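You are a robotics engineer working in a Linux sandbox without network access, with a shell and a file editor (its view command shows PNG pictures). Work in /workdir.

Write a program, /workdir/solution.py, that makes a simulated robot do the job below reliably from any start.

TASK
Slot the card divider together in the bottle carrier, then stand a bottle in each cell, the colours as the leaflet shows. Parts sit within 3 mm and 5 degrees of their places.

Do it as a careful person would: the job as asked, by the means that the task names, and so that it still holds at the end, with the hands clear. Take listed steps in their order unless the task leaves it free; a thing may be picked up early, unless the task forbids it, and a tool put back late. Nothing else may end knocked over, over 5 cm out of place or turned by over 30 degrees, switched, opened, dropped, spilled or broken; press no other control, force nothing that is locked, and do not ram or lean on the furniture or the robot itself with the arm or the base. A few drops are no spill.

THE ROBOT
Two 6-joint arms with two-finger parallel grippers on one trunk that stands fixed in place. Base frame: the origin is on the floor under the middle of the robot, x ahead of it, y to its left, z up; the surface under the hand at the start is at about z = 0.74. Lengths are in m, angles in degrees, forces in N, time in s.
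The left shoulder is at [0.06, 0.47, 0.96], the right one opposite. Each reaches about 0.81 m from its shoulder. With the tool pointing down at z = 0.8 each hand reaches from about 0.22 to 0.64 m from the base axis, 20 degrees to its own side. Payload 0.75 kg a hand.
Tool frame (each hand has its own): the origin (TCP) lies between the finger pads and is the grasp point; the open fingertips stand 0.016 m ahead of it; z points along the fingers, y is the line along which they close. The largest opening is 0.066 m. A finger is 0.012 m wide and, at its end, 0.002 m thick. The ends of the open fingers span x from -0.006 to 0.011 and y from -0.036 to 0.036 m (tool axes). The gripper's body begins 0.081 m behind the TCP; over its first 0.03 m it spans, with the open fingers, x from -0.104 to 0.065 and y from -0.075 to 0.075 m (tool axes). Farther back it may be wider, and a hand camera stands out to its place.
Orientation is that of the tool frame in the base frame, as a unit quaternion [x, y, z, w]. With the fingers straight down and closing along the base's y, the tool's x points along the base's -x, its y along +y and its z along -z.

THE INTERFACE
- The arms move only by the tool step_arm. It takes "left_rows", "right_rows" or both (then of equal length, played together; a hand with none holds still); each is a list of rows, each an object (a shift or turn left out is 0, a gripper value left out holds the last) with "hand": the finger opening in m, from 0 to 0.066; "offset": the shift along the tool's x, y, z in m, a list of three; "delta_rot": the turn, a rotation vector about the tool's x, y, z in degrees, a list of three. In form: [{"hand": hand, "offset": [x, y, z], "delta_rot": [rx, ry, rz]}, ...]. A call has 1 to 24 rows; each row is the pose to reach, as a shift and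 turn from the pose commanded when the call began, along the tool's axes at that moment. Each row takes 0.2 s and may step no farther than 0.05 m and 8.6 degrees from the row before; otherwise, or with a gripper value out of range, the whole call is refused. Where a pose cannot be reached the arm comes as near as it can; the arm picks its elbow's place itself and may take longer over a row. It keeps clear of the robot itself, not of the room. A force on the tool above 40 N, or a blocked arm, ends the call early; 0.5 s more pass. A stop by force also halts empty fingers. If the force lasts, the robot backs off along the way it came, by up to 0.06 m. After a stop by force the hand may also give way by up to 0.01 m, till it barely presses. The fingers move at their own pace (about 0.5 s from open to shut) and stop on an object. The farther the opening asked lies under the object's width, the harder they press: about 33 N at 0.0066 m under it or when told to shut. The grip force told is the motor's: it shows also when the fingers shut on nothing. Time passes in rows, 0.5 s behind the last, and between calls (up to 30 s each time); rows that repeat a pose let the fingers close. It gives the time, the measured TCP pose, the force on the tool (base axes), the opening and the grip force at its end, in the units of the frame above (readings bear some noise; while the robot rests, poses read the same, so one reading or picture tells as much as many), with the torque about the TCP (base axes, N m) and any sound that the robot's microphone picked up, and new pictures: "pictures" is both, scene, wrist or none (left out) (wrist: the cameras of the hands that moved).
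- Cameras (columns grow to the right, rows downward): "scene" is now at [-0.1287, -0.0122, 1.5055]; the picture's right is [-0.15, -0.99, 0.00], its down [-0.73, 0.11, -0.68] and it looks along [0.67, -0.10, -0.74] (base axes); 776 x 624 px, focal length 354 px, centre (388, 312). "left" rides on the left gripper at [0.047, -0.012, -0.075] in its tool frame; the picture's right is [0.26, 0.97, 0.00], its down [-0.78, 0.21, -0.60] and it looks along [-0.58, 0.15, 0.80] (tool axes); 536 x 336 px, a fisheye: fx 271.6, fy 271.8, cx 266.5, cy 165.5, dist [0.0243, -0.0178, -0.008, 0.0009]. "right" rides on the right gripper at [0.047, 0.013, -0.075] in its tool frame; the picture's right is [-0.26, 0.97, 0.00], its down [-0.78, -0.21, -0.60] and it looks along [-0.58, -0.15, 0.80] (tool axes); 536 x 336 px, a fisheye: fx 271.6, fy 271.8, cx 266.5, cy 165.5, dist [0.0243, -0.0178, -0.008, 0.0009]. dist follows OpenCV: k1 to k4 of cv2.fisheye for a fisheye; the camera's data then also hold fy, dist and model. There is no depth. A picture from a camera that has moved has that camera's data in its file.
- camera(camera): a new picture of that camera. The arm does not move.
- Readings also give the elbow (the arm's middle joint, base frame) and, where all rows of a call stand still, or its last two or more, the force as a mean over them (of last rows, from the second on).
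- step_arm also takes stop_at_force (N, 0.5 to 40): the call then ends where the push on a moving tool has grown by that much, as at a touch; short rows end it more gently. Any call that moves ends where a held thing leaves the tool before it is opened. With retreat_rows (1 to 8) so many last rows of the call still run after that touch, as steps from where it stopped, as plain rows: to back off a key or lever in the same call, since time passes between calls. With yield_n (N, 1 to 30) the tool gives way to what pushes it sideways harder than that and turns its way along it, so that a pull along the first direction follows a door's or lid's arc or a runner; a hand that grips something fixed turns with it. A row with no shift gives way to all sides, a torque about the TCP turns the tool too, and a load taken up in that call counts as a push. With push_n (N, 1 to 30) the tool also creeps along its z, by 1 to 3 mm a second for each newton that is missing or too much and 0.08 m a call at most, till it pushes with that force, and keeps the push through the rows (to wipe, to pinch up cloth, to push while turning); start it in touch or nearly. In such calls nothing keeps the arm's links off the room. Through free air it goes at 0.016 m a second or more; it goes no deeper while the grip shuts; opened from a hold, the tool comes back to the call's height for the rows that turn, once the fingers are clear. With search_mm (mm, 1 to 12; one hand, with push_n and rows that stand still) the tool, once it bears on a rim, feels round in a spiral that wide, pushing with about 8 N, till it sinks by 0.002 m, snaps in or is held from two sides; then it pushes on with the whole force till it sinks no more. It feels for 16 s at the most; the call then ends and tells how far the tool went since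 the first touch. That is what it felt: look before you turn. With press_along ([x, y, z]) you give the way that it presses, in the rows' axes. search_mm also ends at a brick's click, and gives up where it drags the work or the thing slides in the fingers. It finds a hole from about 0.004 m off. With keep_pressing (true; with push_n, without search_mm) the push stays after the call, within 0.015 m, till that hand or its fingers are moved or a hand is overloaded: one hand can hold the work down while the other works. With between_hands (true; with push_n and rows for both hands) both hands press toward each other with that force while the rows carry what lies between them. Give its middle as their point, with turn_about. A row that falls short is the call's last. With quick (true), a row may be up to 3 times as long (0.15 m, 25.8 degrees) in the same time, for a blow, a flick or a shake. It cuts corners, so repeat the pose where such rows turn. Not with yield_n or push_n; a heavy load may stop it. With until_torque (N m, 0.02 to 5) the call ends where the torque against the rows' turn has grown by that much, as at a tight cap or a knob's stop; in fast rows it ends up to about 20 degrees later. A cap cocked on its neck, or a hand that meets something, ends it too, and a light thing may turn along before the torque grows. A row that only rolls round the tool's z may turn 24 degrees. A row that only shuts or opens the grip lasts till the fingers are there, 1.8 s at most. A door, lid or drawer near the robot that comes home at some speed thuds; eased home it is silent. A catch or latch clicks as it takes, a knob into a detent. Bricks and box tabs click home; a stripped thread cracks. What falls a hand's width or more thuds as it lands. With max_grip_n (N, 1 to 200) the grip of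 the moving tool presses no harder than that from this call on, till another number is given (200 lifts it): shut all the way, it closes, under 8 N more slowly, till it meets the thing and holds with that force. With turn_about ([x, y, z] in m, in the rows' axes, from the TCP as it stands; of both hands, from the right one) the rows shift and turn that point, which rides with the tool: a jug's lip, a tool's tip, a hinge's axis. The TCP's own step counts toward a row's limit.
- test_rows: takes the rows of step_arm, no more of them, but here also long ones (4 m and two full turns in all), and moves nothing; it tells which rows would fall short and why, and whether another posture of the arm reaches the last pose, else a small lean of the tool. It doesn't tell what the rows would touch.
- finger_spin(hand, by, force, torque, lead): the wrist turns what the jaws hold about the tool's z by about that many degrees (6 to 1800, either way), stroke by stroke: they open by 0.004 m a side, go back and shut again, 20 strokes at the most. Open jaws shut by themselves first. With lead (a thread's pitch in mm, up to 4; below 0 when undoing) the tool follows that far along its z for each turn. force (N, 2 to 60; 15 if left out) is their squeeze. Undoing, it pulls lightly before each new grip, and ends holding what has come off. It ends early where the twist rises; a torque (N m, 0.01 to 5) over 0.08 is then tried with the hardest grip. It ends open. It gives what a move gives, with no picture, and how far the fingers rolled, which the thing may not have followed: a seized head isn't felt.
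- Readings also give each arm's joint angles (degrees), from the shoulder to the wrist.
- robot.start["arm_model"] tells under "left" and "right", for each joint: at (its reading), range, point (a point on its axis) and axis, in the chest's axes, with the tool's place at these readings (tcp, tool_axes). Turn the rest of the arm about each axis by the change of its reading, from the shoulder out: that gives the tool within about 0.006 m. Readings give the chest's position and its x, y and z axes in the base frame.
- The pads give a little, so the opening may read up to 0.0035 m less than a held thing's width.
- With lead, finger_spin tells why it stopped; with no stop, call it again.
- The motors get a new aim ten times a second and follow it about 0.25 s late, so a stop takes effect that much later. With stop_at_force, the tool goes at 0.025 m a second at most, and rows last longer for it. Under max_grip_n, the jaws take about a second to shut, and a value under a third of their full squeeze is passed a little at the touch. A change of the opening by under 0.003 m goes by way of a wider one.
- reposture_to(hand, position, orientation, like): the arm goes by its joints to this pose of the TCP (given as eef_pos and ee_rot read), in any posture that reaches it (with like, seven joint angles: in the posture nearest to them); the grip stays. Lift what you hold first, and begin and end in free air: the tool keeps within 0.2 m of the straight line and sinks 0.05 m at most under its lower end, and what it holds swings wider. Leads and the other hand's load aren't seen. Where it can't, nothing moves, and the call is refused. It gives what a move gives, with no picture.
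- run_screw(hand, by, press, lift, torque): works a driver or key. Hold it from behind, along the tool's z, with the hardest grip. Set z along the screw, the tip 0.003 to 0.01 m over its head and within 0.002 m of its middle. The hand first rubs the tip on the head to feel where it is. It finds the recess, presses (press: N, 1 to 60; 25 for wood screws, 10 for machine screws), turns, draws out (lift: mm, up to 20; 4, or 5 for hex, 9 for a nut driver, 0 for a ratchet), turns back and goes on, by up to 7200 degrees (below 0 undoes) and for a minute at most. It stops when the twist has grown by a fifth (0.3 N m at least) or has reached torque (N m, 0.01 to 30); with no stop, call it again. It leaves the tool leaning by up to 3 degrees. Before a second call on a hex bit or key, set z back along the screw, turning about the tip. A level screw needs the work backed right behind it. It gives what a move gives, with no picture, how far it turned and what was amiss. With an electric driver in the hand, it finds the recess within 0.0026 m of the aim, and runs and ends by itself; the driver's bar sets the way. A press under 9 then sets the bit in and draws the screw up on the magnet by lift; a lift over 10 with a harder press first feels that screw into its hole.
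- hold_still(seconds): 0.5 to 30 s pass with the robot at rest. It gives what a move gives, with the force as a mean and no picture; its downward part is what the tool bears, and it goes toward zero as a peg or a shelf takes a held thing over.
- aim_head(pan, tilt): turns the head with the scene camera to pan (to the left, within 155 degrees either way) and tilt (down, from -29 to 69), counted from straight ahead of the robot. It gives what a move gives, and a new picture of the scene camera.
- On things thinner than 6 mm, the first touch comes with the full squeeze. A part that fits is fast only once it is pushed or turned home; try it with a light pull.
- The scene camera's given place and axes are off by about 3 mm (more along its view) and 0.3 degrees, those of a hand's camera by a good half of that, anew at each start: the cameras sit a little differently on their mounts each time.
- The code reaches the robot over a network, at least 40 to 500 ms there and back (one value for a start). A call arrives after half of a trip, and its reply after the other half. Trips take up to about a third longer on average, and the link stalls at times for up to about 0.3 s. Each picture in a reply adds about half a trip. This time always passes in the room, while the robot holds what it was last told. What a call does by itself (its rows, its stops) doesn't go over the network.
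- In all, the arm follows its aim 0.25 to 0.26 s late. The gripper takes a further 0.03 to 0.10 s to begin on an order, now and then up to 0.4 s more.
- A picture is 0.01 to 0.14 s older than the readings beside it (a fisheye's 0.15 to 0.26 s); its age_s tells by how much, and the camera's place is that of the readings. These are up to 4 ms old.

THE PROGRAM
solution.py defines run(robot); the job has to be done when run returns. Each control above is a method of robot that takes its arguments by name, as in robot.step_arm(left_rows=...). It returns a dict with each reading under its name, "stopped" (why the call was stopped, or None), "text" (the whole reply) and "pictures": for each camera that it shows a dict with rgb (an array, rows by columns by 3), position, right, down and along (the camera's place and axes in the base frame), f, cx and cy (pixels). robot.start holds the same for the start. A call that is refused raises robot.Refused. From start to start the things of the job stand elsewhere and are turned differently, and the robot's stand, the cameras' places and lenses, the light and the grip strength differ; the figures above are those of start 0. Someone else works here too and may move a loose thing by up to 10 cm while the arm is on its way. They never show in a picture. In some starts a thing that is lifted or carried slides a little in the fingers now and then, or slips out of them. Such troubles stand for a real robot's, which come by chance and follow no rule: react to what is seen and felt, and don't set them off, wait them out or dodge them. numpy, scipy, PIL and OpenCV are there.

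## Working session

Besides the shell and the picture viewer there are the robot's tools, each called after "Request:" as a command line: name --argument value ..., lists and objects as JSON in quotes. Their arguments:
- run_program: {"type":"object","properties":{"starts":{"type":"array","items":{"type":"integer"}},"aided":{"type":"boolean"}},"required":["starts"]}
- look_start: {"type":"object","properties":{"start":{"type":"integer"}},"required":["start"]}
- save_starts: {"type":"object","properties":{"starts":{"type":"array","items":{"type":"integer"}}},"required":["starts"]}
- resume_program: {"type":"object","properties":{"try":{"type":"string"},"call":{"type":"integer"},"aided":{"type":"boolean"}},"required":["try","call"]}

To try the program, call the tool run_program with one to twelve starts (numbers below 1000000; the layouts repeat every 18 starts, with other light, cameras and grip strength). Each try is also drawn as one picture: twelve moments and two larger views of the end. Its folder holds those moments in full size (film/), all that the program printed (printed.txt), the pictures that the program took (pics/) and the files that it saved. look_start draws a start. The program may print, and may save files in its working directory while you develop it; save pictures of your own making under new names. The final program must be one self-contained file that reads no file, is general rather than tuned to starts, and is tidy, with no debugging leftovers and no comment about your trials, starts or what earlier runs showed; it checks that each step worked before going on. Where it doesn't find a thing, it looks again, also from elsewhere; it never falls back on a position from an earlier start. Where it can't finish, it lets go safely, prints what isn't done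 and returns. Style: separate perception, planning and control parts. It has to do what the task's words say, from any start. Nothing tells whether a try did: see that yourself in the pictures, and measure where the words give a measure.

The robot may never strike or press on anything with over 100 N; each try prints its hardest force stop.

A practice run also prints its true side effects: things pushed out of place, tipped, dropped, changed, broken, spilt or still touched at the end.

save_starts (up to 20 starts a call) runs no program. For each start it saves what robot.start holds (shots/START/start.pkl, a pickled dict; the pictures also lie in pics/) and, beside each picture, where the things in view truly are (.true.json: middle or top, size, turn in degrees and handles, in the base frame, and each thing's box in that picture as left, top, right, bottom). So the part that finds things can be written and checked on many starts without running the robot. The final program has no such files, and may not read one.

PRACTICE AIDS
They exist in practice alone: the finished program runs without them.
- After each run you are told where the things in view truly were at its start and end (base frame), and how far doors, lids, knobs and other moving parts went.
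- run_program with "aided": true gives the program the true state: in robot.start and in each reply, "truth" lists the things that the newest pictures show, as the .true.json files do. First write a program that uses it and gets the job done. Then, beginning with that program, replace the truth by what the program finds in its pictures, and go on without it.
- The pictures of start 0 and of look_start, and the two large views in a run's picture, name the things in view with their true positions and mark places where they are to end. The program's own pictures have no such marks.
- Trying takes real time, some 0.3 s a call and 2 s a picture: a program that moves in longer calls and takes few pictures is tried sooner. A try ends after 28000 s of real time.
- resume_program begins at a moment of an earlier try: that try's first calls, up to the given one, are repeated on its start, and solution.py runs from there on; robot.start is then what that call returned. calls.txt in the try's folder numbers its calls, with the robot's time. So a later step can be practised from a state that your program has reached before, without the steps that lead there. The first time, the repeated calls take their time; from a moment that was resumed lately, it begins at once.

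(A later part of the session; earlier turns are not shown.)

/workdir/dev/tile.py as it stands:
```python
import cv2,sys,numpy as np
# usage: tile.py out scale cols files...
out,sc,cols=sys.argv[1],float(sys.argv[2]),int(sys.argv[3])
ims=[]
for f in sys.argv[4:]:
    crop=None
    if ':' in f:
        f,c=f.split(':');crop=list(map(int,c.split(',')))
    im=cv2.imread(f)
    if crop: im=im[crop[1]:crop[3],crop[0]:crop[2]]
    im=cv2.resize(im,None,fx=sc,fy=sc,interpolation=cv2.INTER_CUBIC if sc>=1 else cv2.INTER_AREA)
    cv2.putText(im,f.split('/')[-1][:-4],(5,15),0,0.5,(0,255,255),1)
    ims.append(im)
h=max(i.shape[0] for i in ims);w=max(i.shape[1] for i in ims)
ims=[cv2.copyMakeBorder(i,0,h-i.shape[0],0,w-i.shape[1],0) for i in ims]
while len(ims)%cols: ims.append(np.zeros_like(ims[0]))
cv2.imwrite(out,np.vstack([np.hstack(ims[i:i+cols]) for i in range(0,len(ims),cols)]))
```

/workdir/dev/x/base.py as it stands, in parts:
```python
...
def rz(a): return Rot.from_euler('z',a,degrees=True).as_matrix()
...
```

```bash
cd /workdir; D=$(ls -d runs/*|tail -1); echo $D; cut -c1-200 $D/printed.txt; ls $D/pics/*.png | xargs -n1 basename | tr '\n' ' '
```

```text
runs/003_start0
r [ 0.25 -0.65  1.05] err [ 1.3  1.  -5.1] [ 1.36 -0.31  0.08] dq [-0.6  0.7  0.4  1.3 -0.3 -0.7] [1.9, -0.9, 0.6] 0.0659 None 4.6
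l [0.25 0.65 1.05] err [ 2.7  0.1 -6.9] [-1.7  -0.08 -0.18] dq [ 0.5  1.3  0.2 -1.3 -0.3  0.9] [2.9, 1.5, 0.2] 0.0659 None 10.5
l [0.4  0.3  1.03] err [-2.8  1.3 -2. ] [-0.46  0.34  0.11] dq [ 0.3 -0.5  1.1 -0.6 -0.5  0.3] [-2.8, 1.9, -1.1] 0.0659 None 14.5
l [0.53 0.28 0.87] err [-4.  -3.4 -1.3] [-0.34  0.46 -0.11] dq [-0.3 -0.2  0.5 -0.6 -0.1  0. ] [-4.2, 0.3, 0.3] 0.0659 None 16.9
l [0.56  0.28  0.845] err [-3.7 -4.3 -0.4] [-0.46  0.46 -0.11] dq [-0.3 -0.2  0.5 -0.6  0.   0. ] [-5.1, 1.3, 0.1] 0.0659 None 18.4
l [0.45 0.39 0.9 ] err [-0.5 -3.4 -5.9] [-0.97  0.81 -0.16] dq [-0.   0.9 -0.1 -1.1 -0.2  0.7] [4.3, 0.0, -1.1] 0.0659 None 22.0
l [0.45  0.385 0.8  ] err [ 2.8 -5.2  2.8] [-0.95 -0.58 -0.11] dq [-0.2 -0.1 -0.4 -1.3 -0.   0.9] [-0.3, 0.1, 0.4] 0.0659 None 23.6
l [0.45  0.37  0.785] err [ 2.5 -5.8  3.5] [-1.02 -0.49  0.  ] dq [-0.4 -0.2 -0.3 -1.4  0.1  0.8] [-0.7, -0.8, 0.5] 0.0659 None 25.1
l [0.45 0.39 0.9 ] err [-3.3  0.9 -7. ] [-0.97  1.3   0.16] dq [ 0.6  0.7  0.5 -1.3 -0.1  1.1] [-0.3, 0.7, -1.5] 0.0659 None 27.0
l [0.4  0.3  1.03] err [-1.4  2.7 -7. ] [-0.23  1.15  0.  ] dq [ 0.6  0.3  1.  -0.7 -0.3  0.7] [-0.2, 0.0, -2.3] 0.0659 None 30.5
l [0.44 0.1  0.92] err [-1.4  2.5  0.1] [0.07 0.57 0.3 ] dq [ 0.2 -0.3  0.4 -0.3  0.3  0. ] [-2.2, 1.6, -0.9] 0.0659 None 33.0
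l [0.42 0.05 0.92] err [0.5 3.  1.3] [0.14 0.39 0.09] dq [ 0.4 -0.3  0.3 -0.3  0.4  0.4] [-3.4, 3.6, -1.0] 0.0659 None 35.3
l [0.45 0.05 0.92] err [ -1.6  -2.2 -10.2] [ 0.51  0.72 -0.38] dq [-0.2  1.2 -0.2 -0.3 -0.1  0.4] [2.7, -4.2, -0.6] 0.0659 None 37.8
l [0.465 0.04  0.9  ] err [1.4 3.4 0.7] [-0.01  0.2   0.47] dq [ 0.3 -0.3  0.3 -0.2  0.1  0. ] [-3.3, 4.6, -0.5] 0.0659 None 45.8
l [0.465 0.    0.9  ] err [-2.4  1.1 -0.5] [0.32 0.44 0.13] dq [-0.2 -0.3  0.3 -0.3  0.4  0.1] [-3.3, 4.8, 0.5] 0.0659 None 47.3
l [ 0.44 -0.05  0.92] err [-3.8  0.9 -1.4] [ 0.41  0.46 -0.06] dq [-0.3 -0.4  0.9 -0.1  0.2 -0.2] [-2.5, 5.2, 0.1] 0.0659 None 48.8
l [ 0.465 -0.     0.84 ] err [ -1.9   0.  -12.3] [0.67 0.73 0.08] dq [-0.2  1.4 -0.4 -0.1  0.1 -0.3] [2.1, -4.9, -1.5] 0.0659 None 50.5
l [0.465 0.    0.96 ] err [ -2.9  -1.  -15.7] [ 1.29  1.09 -0.07] dq [-0.2  1.4  0.1 -0.   0.2 -0.1] [0.4, -1.7, -1.8] 0.0659 None 52.5
l [0.44 0.1  0.95] err [-1.3 -3.3 -7.4] [ 0.49  0.54 -0.41] dq [-0.3  1.  -0.4 -0.2  0.1  0.2] [3.2, -4.1, 0.2] 0.0659 None 60.0
l [0.44 0.1  0.95] err [-2.  -1.  -8.1] [0.53 0.89 0.23] dq [-0.1  0.8 -0.  -0.2  0.3 -0.3] [1.1, -1.5, -0.4] 0.0659 None 64.4
l [0.465 0.03  0.92 ] err [1.2 3.7 0.5] [-0.2   0.35  0.82] dq [ 0.4 -0.4  0.5 -0.1 -0.  -0.4] [-2.0, 2.9, -0.5] 0.0659 None 66.7
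l [0.465 0.    0.92 ] err [-2.6 -1.9  0.4] [ 0.1   0.13 -0.45] dq [-0.3  0.1 -0.3  0.1  0.3  0. ] [-1.6, 2.3, 0.0] 0.0659 None 74.7
l [0.465 0.    0.85 ] err [-0.4 -4.   4.5] [-0.41 -0.28 -0.34] dq [-0.2  0.1 -0.9 -0.1  0.4 -0. ] [-0.7, 0.2, 1.2] 0.0659 None 76.4
l [ 0.465 -0.     0.81 ] err [ 0.3 -4.9  6.1] [-0.49 -0.35 -0.31] dq [-0.2 -0.  -1.1 -0.   0.5 -0.1] [0.4, -0.7, 1.3] 0.0659 None 77.9
l [ 0.465 -0.05   0.9  ] err [  0.6   4.1 -18.3] [1.4  1.4  0.33] dq [ 0.3  1.5  0.1  0.3  0.2 -0.4] [0.5, -1.0, -1.6] 0.0659 None 79.8
l [ 0.465 -0.     0.96 ] err [  2.6   1.3 -11.7] [0.77 0.87 0.09] dq [ 0.4  1.3 -0.4 -0.2  0.3  0.3] [3.7, -2.5, 0.0] 0.0659 None 81.5
l [0.465 0.    0.9  ] err [-1.9 -0.6  1. ] [ 0.03  0.36 -0.2 ] dq [-0.  -0.1  0.  -0.2  0.3 -0. ] [-5.3, 3.5, -0.1] 0.0 None 83.8
l [ 0.466 -0.     0.9  ] err [-2.7 -0.6  1.1] [-0.08  0.31 -0.1 ] dq [-0.1 -0.2  0.2 -0.3  0.1 -0. ] [-4.5, 2.8, -0.2] 0.0 None 85.2
l [ 0.467 -0.     0.9  ] err [-2.8 -1.7  0.9] [-0.13  0.36 -0.2 ] dq [-0.2 -0.  -0.  -0.3  0.3  0. ] [-3.9, 4.0, 0.0] 0.0 None 86.6
l [ 0.468 -0.     0.9  ] err [-3.4 -1.6  0.8] [-0.08  0.42 -0.3 ] dq [-0.2 -0.1  0.1 -0.3  0.2  0.1] [-3.9, 4.2, -0.1] 0.0 None 87.9
l [ 0.467 -0.     0.9  ] err [-1.7 -1.7  0.9] [-0.13  0.36 -0.2 ] dq [-0.2  0.1 -0.1 -0.3  0.3  0. ] [-0.5, -0.7, 0.8] 0.0 None 89.2
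l [ 0.466 -0.     0.9  ] err [-0.5 -1.6  0.8] [-0.15  0.23 -0.07] dq [ 0.   0.3 -0.5 -0.3  0.3 -0. ] [0.4, 0.1, 0.4] 0.0 None 90.5
l [0.465 0.    0.9  ] err [ 0.8 -1.6  0.5] [-0.15  0.23 -0.07] dq [ 0.1  0.4 -0.8 -0.2  0.4 -0. ] [1.3, -1.6, 0.6] 0.0 None 91.8
l [0.464 0.    0.9  ] err [ 0.7 -0.3 -2.8] [-0.05  0.54  0.09] dq [ 0.1  0.5 -0.4 -0.3  0.3  0. ] [0.6, -1.1, 0.0] 0.0 None 93.2
l [0.464 0.001 0.9  ] err [-0.3 -0.6 -4.6] [ 0.2   0.59 -0.02] dq [ 0.1  0.7 -0.4 -0.2  0.2 -0. ] [2.6, -2.7, 0.5] 0.0 None 94.5
l [0.464 0.002 0.9  ] err [-0.8 -1.4 -5.7] [ 0.2   0.59 -0.02] dq [-0.   0.8 -0.5 -0.2  0.2  0. ] [2.8, -3.0, 0.7] 0.0 None 95.8
l [0.464 0.003 0.9  ] err [-1.1 -2.2 -6.2] [ 0.18  0.72 -0.14] dq [-0.1  1.  -0.6 -0.3  0.3  0.1] [2.9, -2.9, -0.3] 0.0 None 97.1
l [0.464 0.002 0.9  ] err [-1.1 -1.1 -6.2] [ 0.18  0.72 -0.14] dq [-0.   0.8 -0.3 -0.3  0.2  0.2] [3.4, -2.6, 0.0] 0.0 None 98.4
l [0.464 0.001 0.9  ] err [-1.2 -0.  -6.1] [ 0.18  0.72 -0.14] dq [ 0.1  0.7 -0.  -0.4  0.1  0.4] [1.4, -1.1, -0.1] 0.0 None 99.7
l [0.464 0.    0.9  ] err [-0.7  0.9 -5. ] [ 0.13  0.67 -0.04] dq [ 0.1  0.5  0.1 -0.5  0.3  0.3] [-3.2, 2.6, 0.0] 0.0 None 101.0
l [ 0.464 -0.001  0.9  ] err [-0.6  1.7 -4.8] [ 0.1   0.64 -0.12] dq [ 0.2  0.4  0.3 -0.6  0.2  0.5] [-2.2, 2.4, -1.0] 0.0 None 102.3
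l [ 0.464 -0.001  0.9  ] err [-0.4  1.6 -3.1] [ 0.2   0.54 -0.17] dq [ 0.2  0.4 -0.  -0.3  0.5  0.3] [-3.7, 2.6, -1.0] 0.0239 None 104.5
l [0.4  0.3  1.05] err [ 1.9 -2.9 -1.7] [-0.47  0.4  -0.04] dq [ 0.   0.7 -0.5 -0.7 -0.1  0.1] [2.9, -1.4, 1.1] 0.0661 None 107.8
r [ 0.4  -0.3   1.05] err [-1.   0.6 -0.4] [ 0.34  0.46 -0.11] dq [-0.1  0.   0.   0.5  0.1 -0.1] [-3.0, -1.5, -1.5] 0.0659 None 111.7
r [ 0.44 -0.1   0.92] err [-0.6  0.   0.1] [-0.36  0.45 -0.55] dq [ 0.   0.3 -0.6 -0.1  1.   0.7] [-2.8, -2.2, 0.1] 0.0659 None 114.3
r [ 0.42 -0.05  0.92] err [-0.5 -2.2  0.2] [-0.17 -0.1   0.21] dq [-0.1 -0.3  0.5 -0.1  0.1 -0.4] [-2.8, -3.9, 0.4] 0.0659 None 116.7
r [ 0.45 -0.05  0.92] err [-1.4  1.4 -9.9] [-1.11  0.65  0.86] dq [ 0.2  1.2 -0.5  0.1  0.4 -0.8] [3.8, 3.2, 0.0] 0.0659 None 119.2
r [ 0.465 -0.04   0.9  ] err [ 1.1 -2.6  0.1] [-0.1  0.2 -0.5] dq [-0.2 -0.   0.   0.1  0.2  0.1] [-2.3, -3.1, 0.0] 0.0659 None 127.2
r [ 0.465 -0.     0.9  ] err [-0.8 -1.7  0.3] [-0.57 -0.03 -0.11] dq [ 0.1 -0.1  0.2 -0.1  0.4 -0.2] [-2.7, -3.9, 0.2] 0.0659 None 128.7
r [0.44 0.05 0.92] err [-1.8  1.   0.6] [-0.42  0.1  -0.19] dq [ 0.3  0.4 -0.8  0.1  0.9 -0.4] [-1.8, -6.1, 1.1] 0.0659 None 130.2
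r [ 0.465 -0.     0.96 ] err [  1.2   1.5 -11.4] [-1.01  0.56 -0.37] dq [ 0.1  1.6 -0.9 -0.4  0.5  0.3] [2.5, 4.8, -0.6] 0.0659 None 132.4
r [ 0.44 -0.1   0.95] err [ 0.1  2.3 -7.3] [-0.76  0.44  0.62] dq [ 0.2  1.2 -0.7 -0.1  0.4 -0.5] [2.6, 3.6, 0.0] 0.0659 None 140.0
r [ 0.44 -0.1   0.95] err [-0.2  0.7 -7.9] [-0.67  0.72 -0.35] dq [ 0.1  1.1 -0.4 -0.1  0.3  0.4] [1.3, 1.4, 0.1] 0.0659 None 144.3
r [ 0.465 -0.03   0.92 ] err [ 1.6 -2.7  0.3] [-0.41  0.47 -0.49] dq [-0.3  0.1 -0.4 -0.   0.9  0.3] [-3.1, -3.2, -0.4] 0.0659 None 146.6
r [ 0.465 -0.     0.92 ] err [-1.6  0.3 -0.8] [-0.43  0.03  0.85] dq [ 0.2  0.2 -0.4 -0.2  0.6 -0.4] [-3.9, -3.1, 0.2] 0.0659 None 154.6
r [0.465 0.05  0.92 ] err [-1.6  2.4  3.8] [-0.06 -0.43  0.34] dq [ 0.3 -0.1 -0.6 -0.5  0.3  0.3] [0.4, 1.7, 1.1] 0.0659 None 156.5
r [0.465 0.    0.96 ] err [  3.2  -1.2 -11.6] [-0.81  0.61  0.15] dq [-0.4  1.4 -0.6  0.   0.4 -0.4] [3.3, 3.6, -0.8] 0.0659 None 158.2
r [0.465 0.    0.96 ] err [  3.3  -1.4 -11.4] [-0.84  0.46  0.1 ] dq [-0.3  1.3 -0.5 -0.1  0.2 -0.4] [3.8, 3.2, -0.8] 0.0 None 160.5
r [ 0.465 -0.     0.96 ] err [  3.1  -1.2 -11.2] [-0.78  0.64  0.06] dq [-0.3  1.3 -0.5  0.   0.2 -0.3] [0.2, 0.8, 1.2] 0.0241 None 163.1
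r [ 0.3  -0.1   1.15] err [ 0.1  1.2 -3.2] [-0.55 -0.12 -0.1 ] dq [ 0.3  0.3  0.  -0.3 -0.4 -0.1] [2.4, 1.8, 0.8] 0.066 None 165.8
r [ 0.1  -0.    1.25] err [  0.9   2.8 -11.9] [-1.37 -0.2  -0.18] dq [ 0.1  0.6  0.7 -0.4 -0.3 -0.1] [-0.1, -0.4, -0.9] 0.066 None 169.5
r [ 0.1  -0.    1.25] err [-0.9  2.2 -8.7] [-0.92 -0.5  -0.04] dq [ 0.3  0.4  0.6 -0.2 -0.3 -0.5] [1.6, 0.1, 0.3] 0.066 None 171.9
r [ 0.1  -0.    1.25] err [-1.   2.  -6.8] [-0.57 -1.28  0.03] dq [ 0.3  0.4  0.6  0.5 -0.3 -1.9] [0.6, 0.9, -0.6] 0.0 None 175.4
000_left.png 000_right.png 000_scene.png 004_scene.png 006_left.png 008_left.png 011_left.png 012_left.png 016_left.png 018_left.png 019_left.png 022_left.png 023_left.png 024_left.png 026_left.png 027_left.png 030_left.png 031_left.png 033_left.png 036_left.png 037_left.png 038_left.png 040_left.png 041_left.png 042_left.png 042_scene.png 043_left.png 044_left.png 045_left.png 046_left.png 048_left.png 049_left.png 050_left.png 051_left.png 053_left.png 054_left.png 055_left.png 056_left.png 058_left.png 059_left.png 060_left.png 061_left.png 064_right.png 066_right.png 067_right.png 070_right.png 071_right.png 072_right.png 073_right.png 076_right.png 078_right.png 079_right.png 082_right.png 083_right.png 084_right.png 085_right.png 087_right.png 088_scene.png 089_scene.png 090_scene.png 091_scene.png 
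```

```bash
cd /workdir; P=runs/003_start0/pics; python3 dev/tile.py dev/a.png 1.6 2 $P/006_left.png $P/008_left.png $P/011_left.png $P/012_left.png;  python3 dev/tile.py dev/b.png 1.1 3 $P/022_left.png $P/023_left.png $P/026_left.png $P/036_left.png $P/038_left.png $P/042_left.png $P/060_left.png $P/084_right.png $P/071_right.png; python3 dev/tile.py dev/c.png 0.9 2 $P/088_scene.png $P/089_scene.png $P/090_scene.png $P/091_scene.png
```

```text
(no output)
```

View /workdir/dev/a.png

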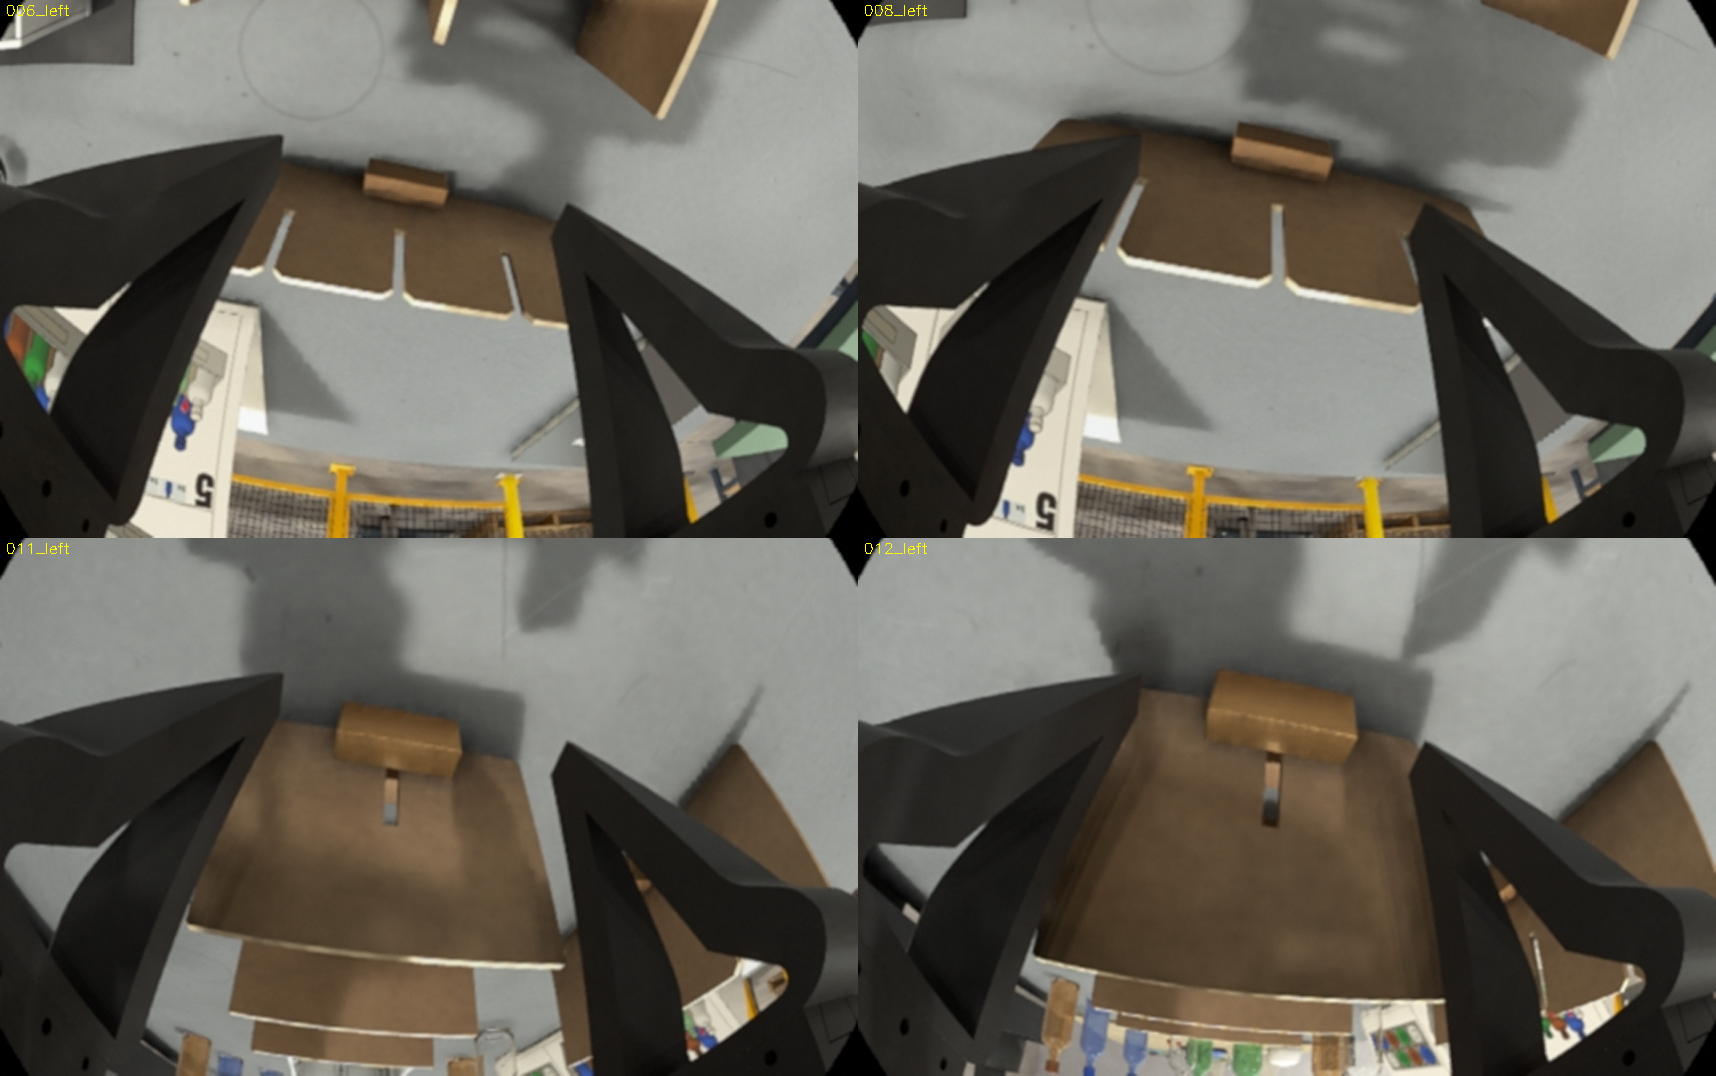

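View /workdir/dev/b.png

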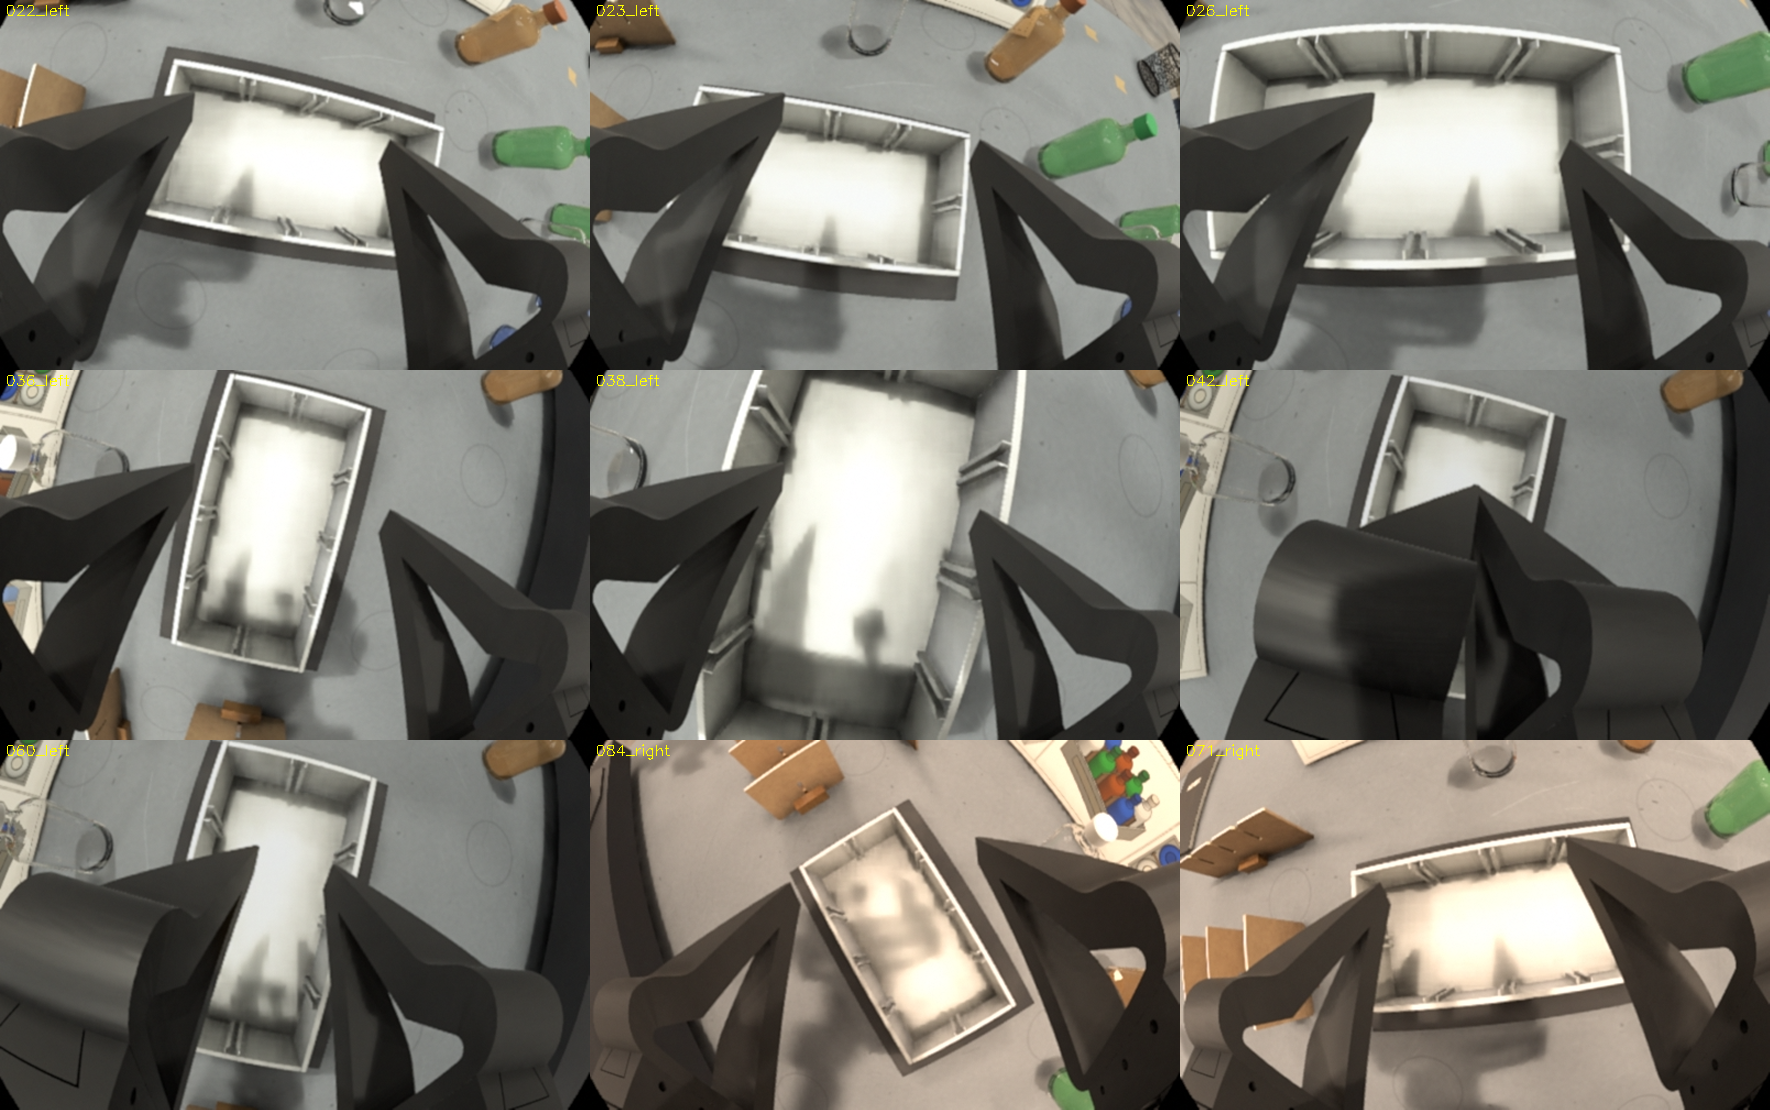

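View /workdir/dev/c.png

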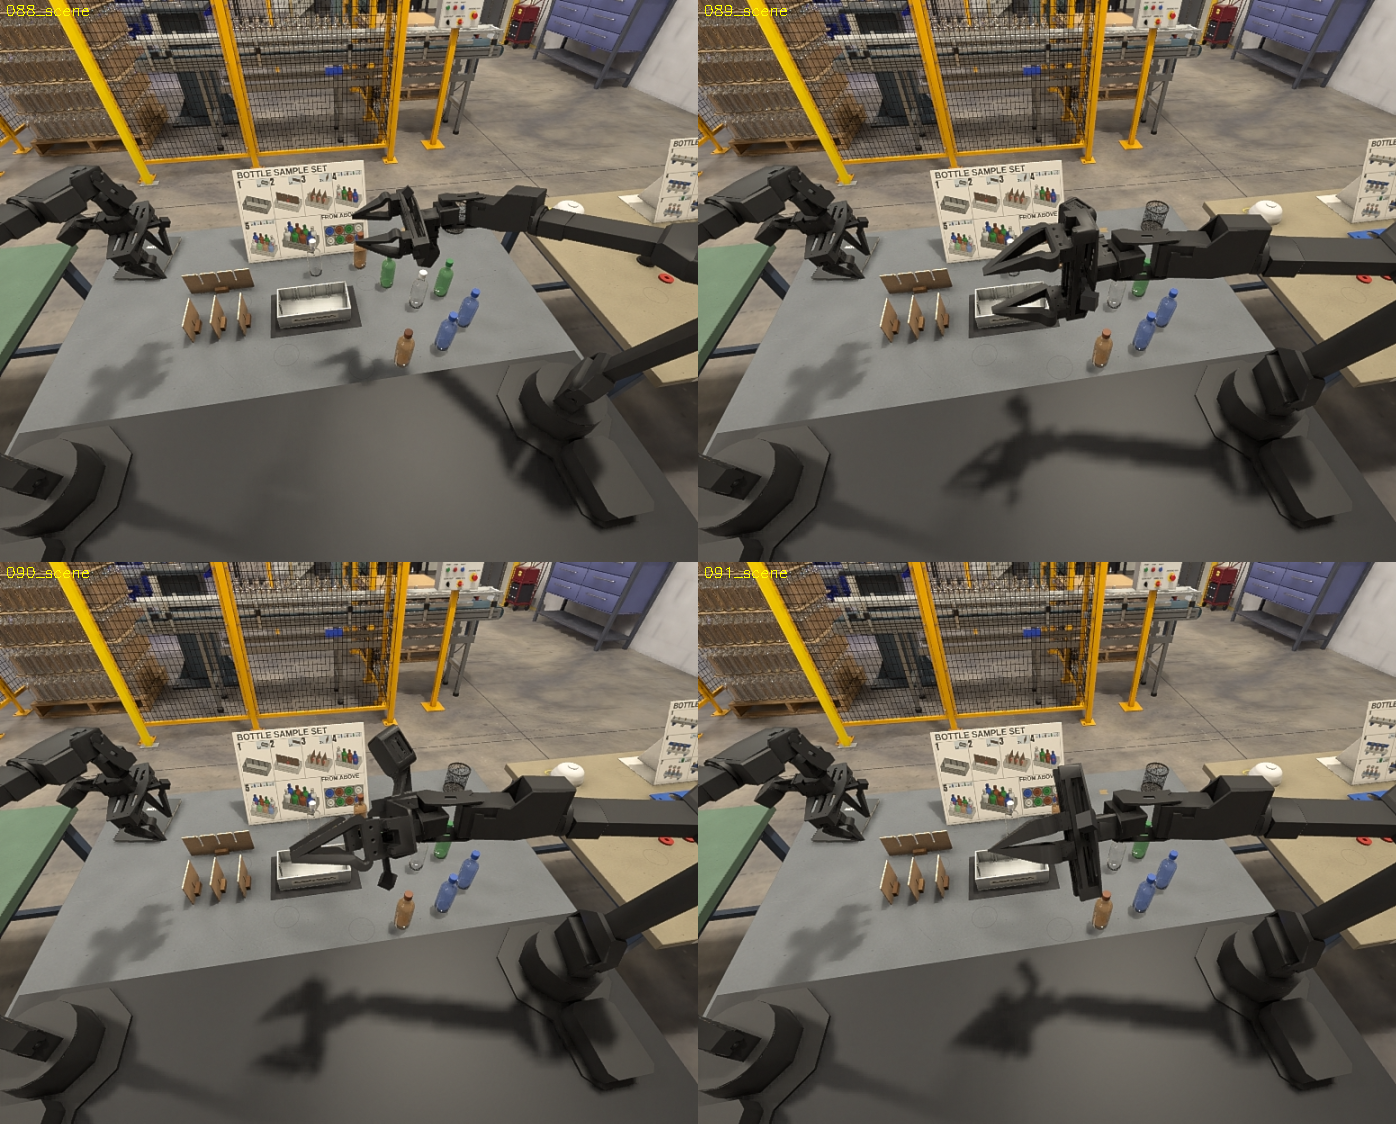

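```bash
cd /workdir; cat > dev/v0.py <<'E'
import sys;sys.path.insert(0,'dev/x')
from base import *
from scipy.ndimage import map_coordinates, gaussian_filter
from scipy.optimize import least_squares
def campose(c):
    R=np.c_[c['right'],c['down'],c['along']];u,_,v=np.linalg.svd(R);return np.array(c['position']),u@v
def proj(c,P,p,R):
    X=(P-p)@R
    if 'dist' in c:
        r=np.hypot(X[...,0],X[...,1])+1e-12;t=np.arctan2(r,X[...,2]);k=c['dist'];t2=t*t
        s=t*(1+t2*(k[0]+t2*(k[1]+t2*(k[2]+t2*k[3]))))/r
        return np.stack([c['cx']+c['f']*s*X[...,0],c['cy']+c['fy']*s*X[...,1]],-1)
    return np.stack([c['cx']+c['f']*X[...,0]/X[...,2],c['cy']+c['f']*X[...,1]/X[...,2]],-1)
def ray(c,uv,R):
    uv=np.array(uv,float)
    if 'dist' in c:
        x=(uv[...,0]-c['cx'])/c['f'];y=(uv[...,1]-c['cy'])/c['fy'];r=np.hypot(x,y)+1e-12;t=r.copy();k=c['dist']
        for i in range(8):
            t2=t*t;t=r/(1+t2*(k[0]+t2*(k[1]+t2*(k[2]+t2*k[3]))))
        d=np.stack([x/r*np.sin(t),y/r*np.sin(t),np.cos(t)],-1)
    else:
        d=np.stack([(uv[...,0]-c['cx'])/c['f'],(uv[...,1]-c['cy'])/c['f'],np.ones(uv.shape[:-1])],-1);d/=np.linalg.norm(d,axis=-1,keepdims=True)
    return d@R.T
def seg(a,b,st=0.004):
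    a=np.array(a,float);b=np.array(b,float);n=max(2,int(np.linalg.norm(b-a)/st));t=(np.arange(n)+.5)/n
    return a+t[:,None]*(b-a),np.tile((b-a)/np.linalg.norm(b-a),(n,1))
def rect(cx,cy,hx,hy,z,st=0.004):
    C=[(cx-hx,cy-hy,z),(cx+hx,cy-hy,z),(cx+hx,cy+hy,z),(cx-hx,cy+hy,z)]
    S=[seg(C[i],C[(i+1)%4],st) for i in range(4)]
    return np.vstack([s[0] for s in S]),np.vstack([s[1] for s in S])
def draw(im,uv,col,sc=1):
    for u,v in uv:
        if abs(u)<2000 and abs(v)<2000: cv2.circle(im,(int(((u+.5)*sc-.5)*16),int(((v+.5)*sc-.5)*16)),14,col,-1,cv2.LINE_AA,4)
if __name__=='__main__':
    log=pickle.load(open('runs/003_start0/log.pkl','rb'))
    P=np.vstack([rect(.465,0,.0512,.1012,.797)[0],seg([.402,.2,.822],[.498,.2,.822])[0],seg([.402,.27,.822],[.498,.27,.822])[0],seg([.59,.182,.822],[.59,.378,.822])[0]])
    ims=[]
    for i in (5,8,11,16,20,39,42,45,50):
        o=log[i];c=o['pictures'][o['cmd'][0]];im=c['rgb'][...,::-1].copy()
        draw(im,proj(c,P,*campose(c)),(0,0,255));ims.append(im)
    cv2.imwrite('dev/a.png',np.vstack([np.hstack(ims[i:i+3]) for i in (0,3,6)]))
    c=log[0]['pictures']['scene'];im=cv2.resize(c['rgb'][...,::-1],None,fx=4,fy=4,interpolation=cv2.INTER_CUBIC)
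    draw(im,proj(c,P,*campose(c))[::3],(0,0,255),4);cv2.imwrite('dev/b.png',im[170*4:420*4,180*4:560*4])
E
python3 dev/v0.py
```

```text
(no output)
```

View /workdir/dev/a.png

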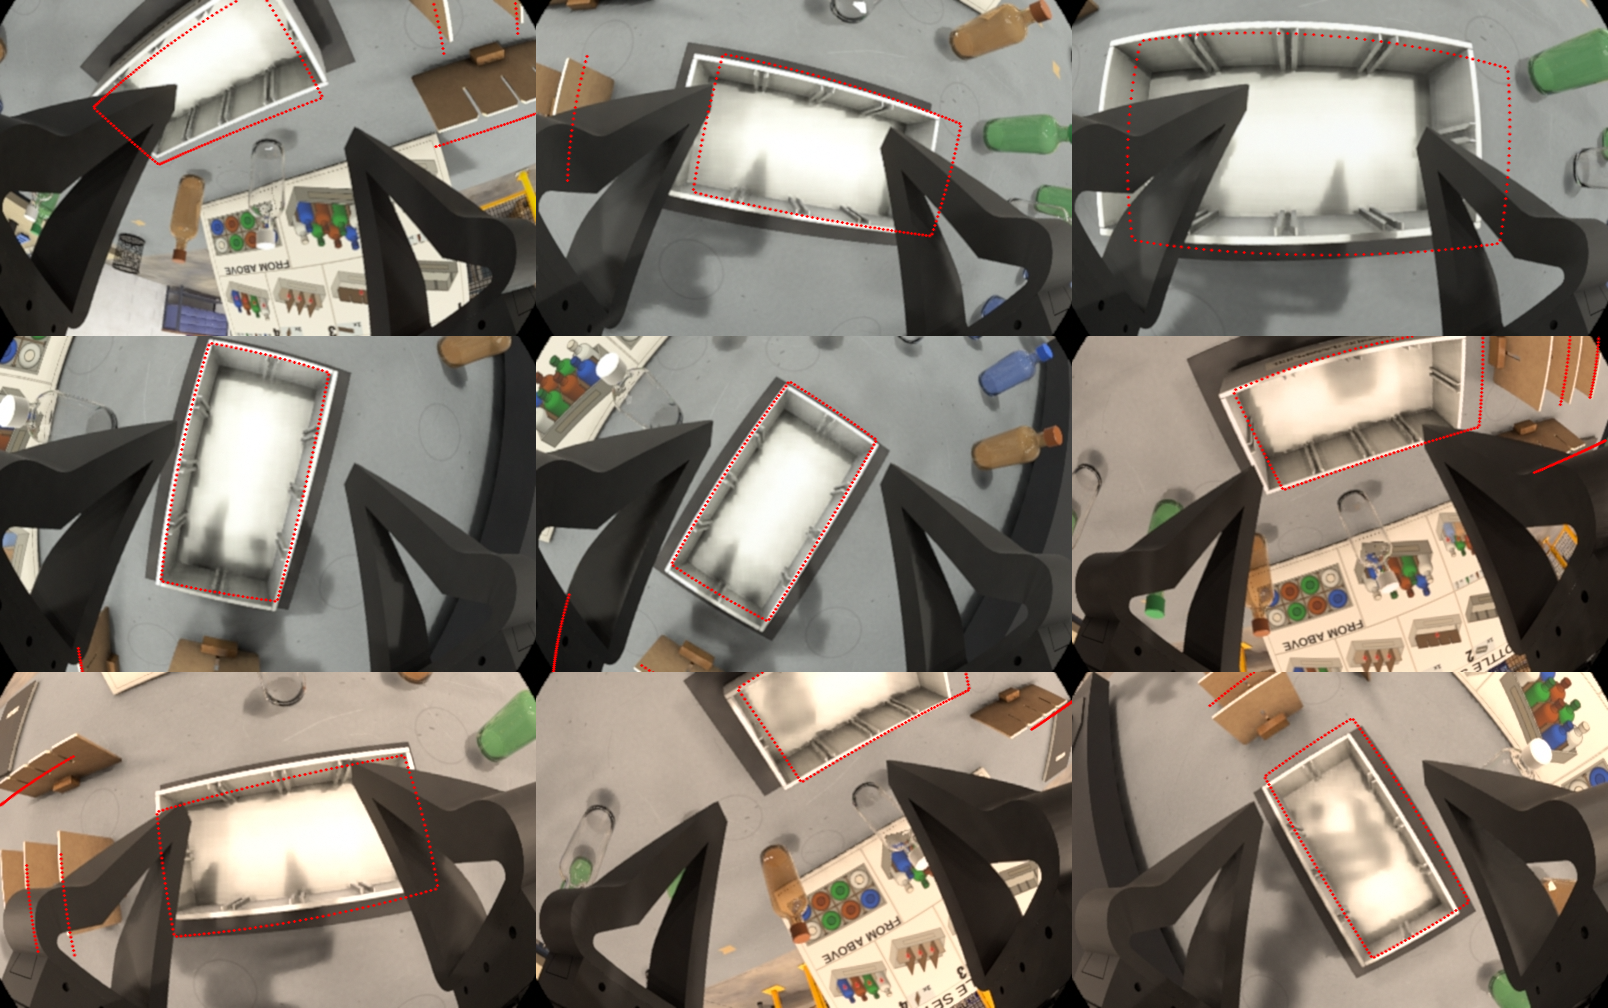

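View /workdir/dev/b.png

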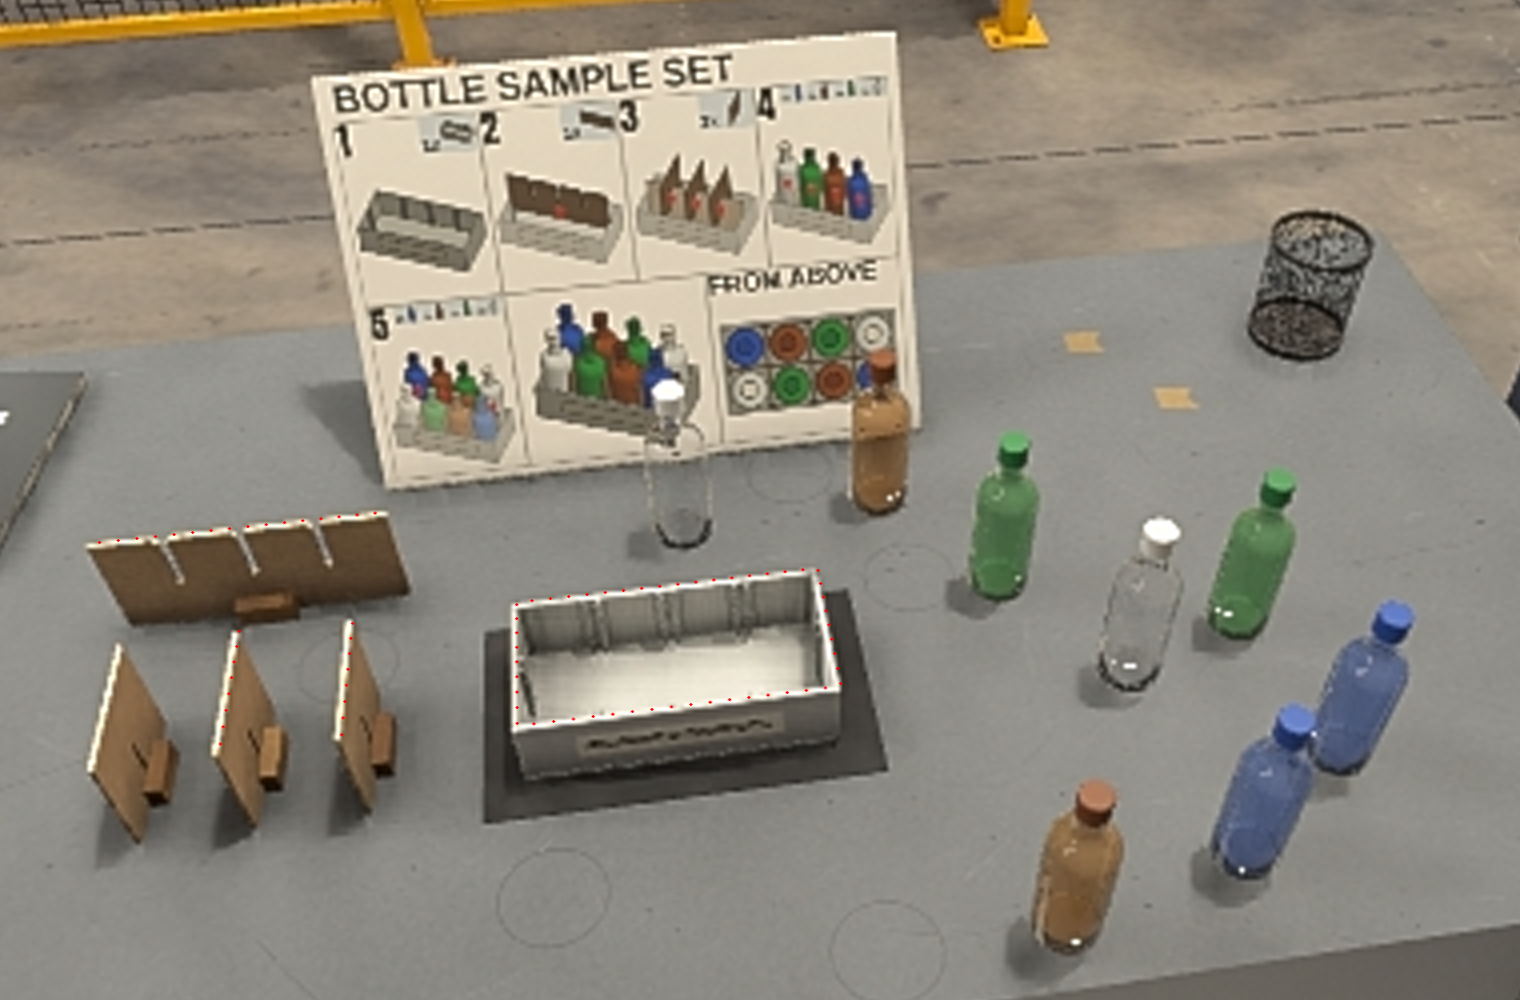

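```bash
cd /workdir; cat > dev/v1.py <<'E'
from v0 import *
log=pickle.load(open('runs/003_start0/log.pkl','rb'))
c=log[0]['pictures']['scene'];p,R=campose(c)
for uv,z in [((485,632),.742),((484,822),.742),((887,768),.742),((847,590),.742),((516,605),.797),((838,690),.797),((387,490),.74),((922,428),.74),((1297,332),.74)]:
    d=ray(c,(np.array(uv)+.5)/4-.5+[180,170],R);print(p+d*(z-p[2])/d[2])
def model(mx=.0775,my=.1275,hx=.0512,hy=.1012):
    S=[rect(.465,0,hx,hy,.797)]+[seg([.402,y,.822],[.498,y,.822]) for y in (.2,.27,.34)]+[seg([.59,.182,.822],[.59,.378,.822])]
    M=rect(.465,0,mx,my,.742)
    P=np.vstack([s[0] for s in S]+[M[0]]);T=np.vstack([s[1] for s in S]+[M[1]]);K=np.r_[np.zeros(len(P)-len(M[0])),np.ones(len(M[0]))]
    return P,T,K
def measure(c,g,P,T,K,p,R,rng):
    uv=proj(c,P,p,R);t=proj(c,P+T*.001,p,R)-uv;t/=np.linalg.norm(t,axis=1,keepdims=True);n=np.c_[t[:,1],-t[:,0]]
    out=np.cross(T,[0,0,1.]);w=((proj(c,P+out*.00125,p,R)-uv)*n).sum(1);n*=np.sign(w)[:,None];w=abs(w)
    s=np.arange(-rng,rng+.01,.25)
    def smp(o):
        Q=uv[:,None]+(s[None]+np.reshape(o,(-1,1)))[...,None]*n[:,None];return map_coordinates(g,[Q[...,1],Q[...,0]],order=1,mode='nearest')
    w=np.maximum(w,1.)
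    a=smp(w-1)-smp(w+1);b=smp(-w+1)-smp(-w-1)
    r=np.where(K[:,None]==0,np.sqrt(np.maximum(a,0)*np.maximum(b,0)),smp(1.)-smp(-1.))
    i=r.argmax(1);v=r.max(1);ok=(v>10)&(i>0)&(i<len(s)-1)&(uv[:,0]>5)&(uv[:,1]>5)&(uv[:,0]<g.shape[1]-6)&(uv[:,1]<g.shape[0]-6)
    i=np.clip(i,1,len(s)-2);k=np.arange(len(i));dd=.5*(r[k,i-1]-r[k,i+1])/(r[k,i-1]-2*r[k,i]+r[k,i+1]-1e-9)
    return ok,uv+(s[i]+dd*.25)[:,None]*n,n
res=[]
for k,o in enumerate(log):
    side=o['cmd'][0]
    if k<5 or side not in o['pictures']: continue
    c=o['pictures'][side];p,R=campose(c);g=gaussian_filter(c['rgb'].astype(float).mean(2),.6)
    P,T,K=model()
    rid=cv2.morphologyEx(g,cv2.MORPH_TOPHAT,np.ones((11,11)));rid=gaussian_filter(np.minimum(rid,80),2.5)
    uv=proj(c,P[:150],p,R);best=(-1,)
    for sc in (.94,.97,1,1.03,1.06):
      for a in range(-6,7,2):
        u=(uv-[266,165])@rz(a)[:2,:2].T*sc+[266,165]
        D=np.mgrid[-40:41:2,-40:41:2].reshape(2,-1).T
        Q=u[None]+D[:,None];sco=map_coordinates(rid,[Q[...,1],Q[...,0]],order=0).sum(1)
        if sco.max()>best[0]:best=(sco.max(),u+D[sco.argmax()])
    def pose(x): return p+x[:3]*.001,Rot.from_rotvec(x[3:],degrees=True).as_matrix()@R
    x=least_squares(lambda x:np.r_[(proj(c,P[:150],*pose(x))-best[1]).ravel()/10,x[:3]/10,x[3:]/3],np.zeros(6)).x
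    for rng in (10,6,4,3,2,2):
        ok,m,n=measure(c,g,P,T,K,*pose(x),rng)
        if rng>5: ok&=K==0
        r=least_squares(lambda x:np.r_[((proj(c,P[ok],*pose(x))-m[ok])*n[ok]).sum(1),x[:3]/100,x[3:]/30],x,loss='cauchy',f_scale=rng/5);x=r.x
    res.append((k,side,x,ok,m,n,pose(x)))
    pt,Rt=pose(x);dR=Rt@R.T;tcp=np.array(o[side+'_eef_pos']);dt=pt+dR@(tcp-p)-tcp
    print(k,side[0],ok[K==0].sum(),ok[K==1].sum(),'res %.2f'%np.median(abs(r.fun[:-6])),'dtcp',(dt*1000).round(1),'rot',x[3:].round(2),np.delete(o[side+'_joint angles'],2))
pickle.dump(res,open('dev/res.pkl','wb'))
E
cd /workdir; PYTHONPATH=dev python3 dev/v1.py
```

```text
Traceback (most recent call last):
  File "/workdir/dev/v1.py", line 1, in <module>
    from v0 import *
  File "/workdir/dev/v0.py", line 2, in <module>
    from base import *
  File "/workdir/dev/x/base.py", line 1, in <module>
    import numpy as np, pickle, cv2
ModuleNotFoundError: No module named 'cv2'
```

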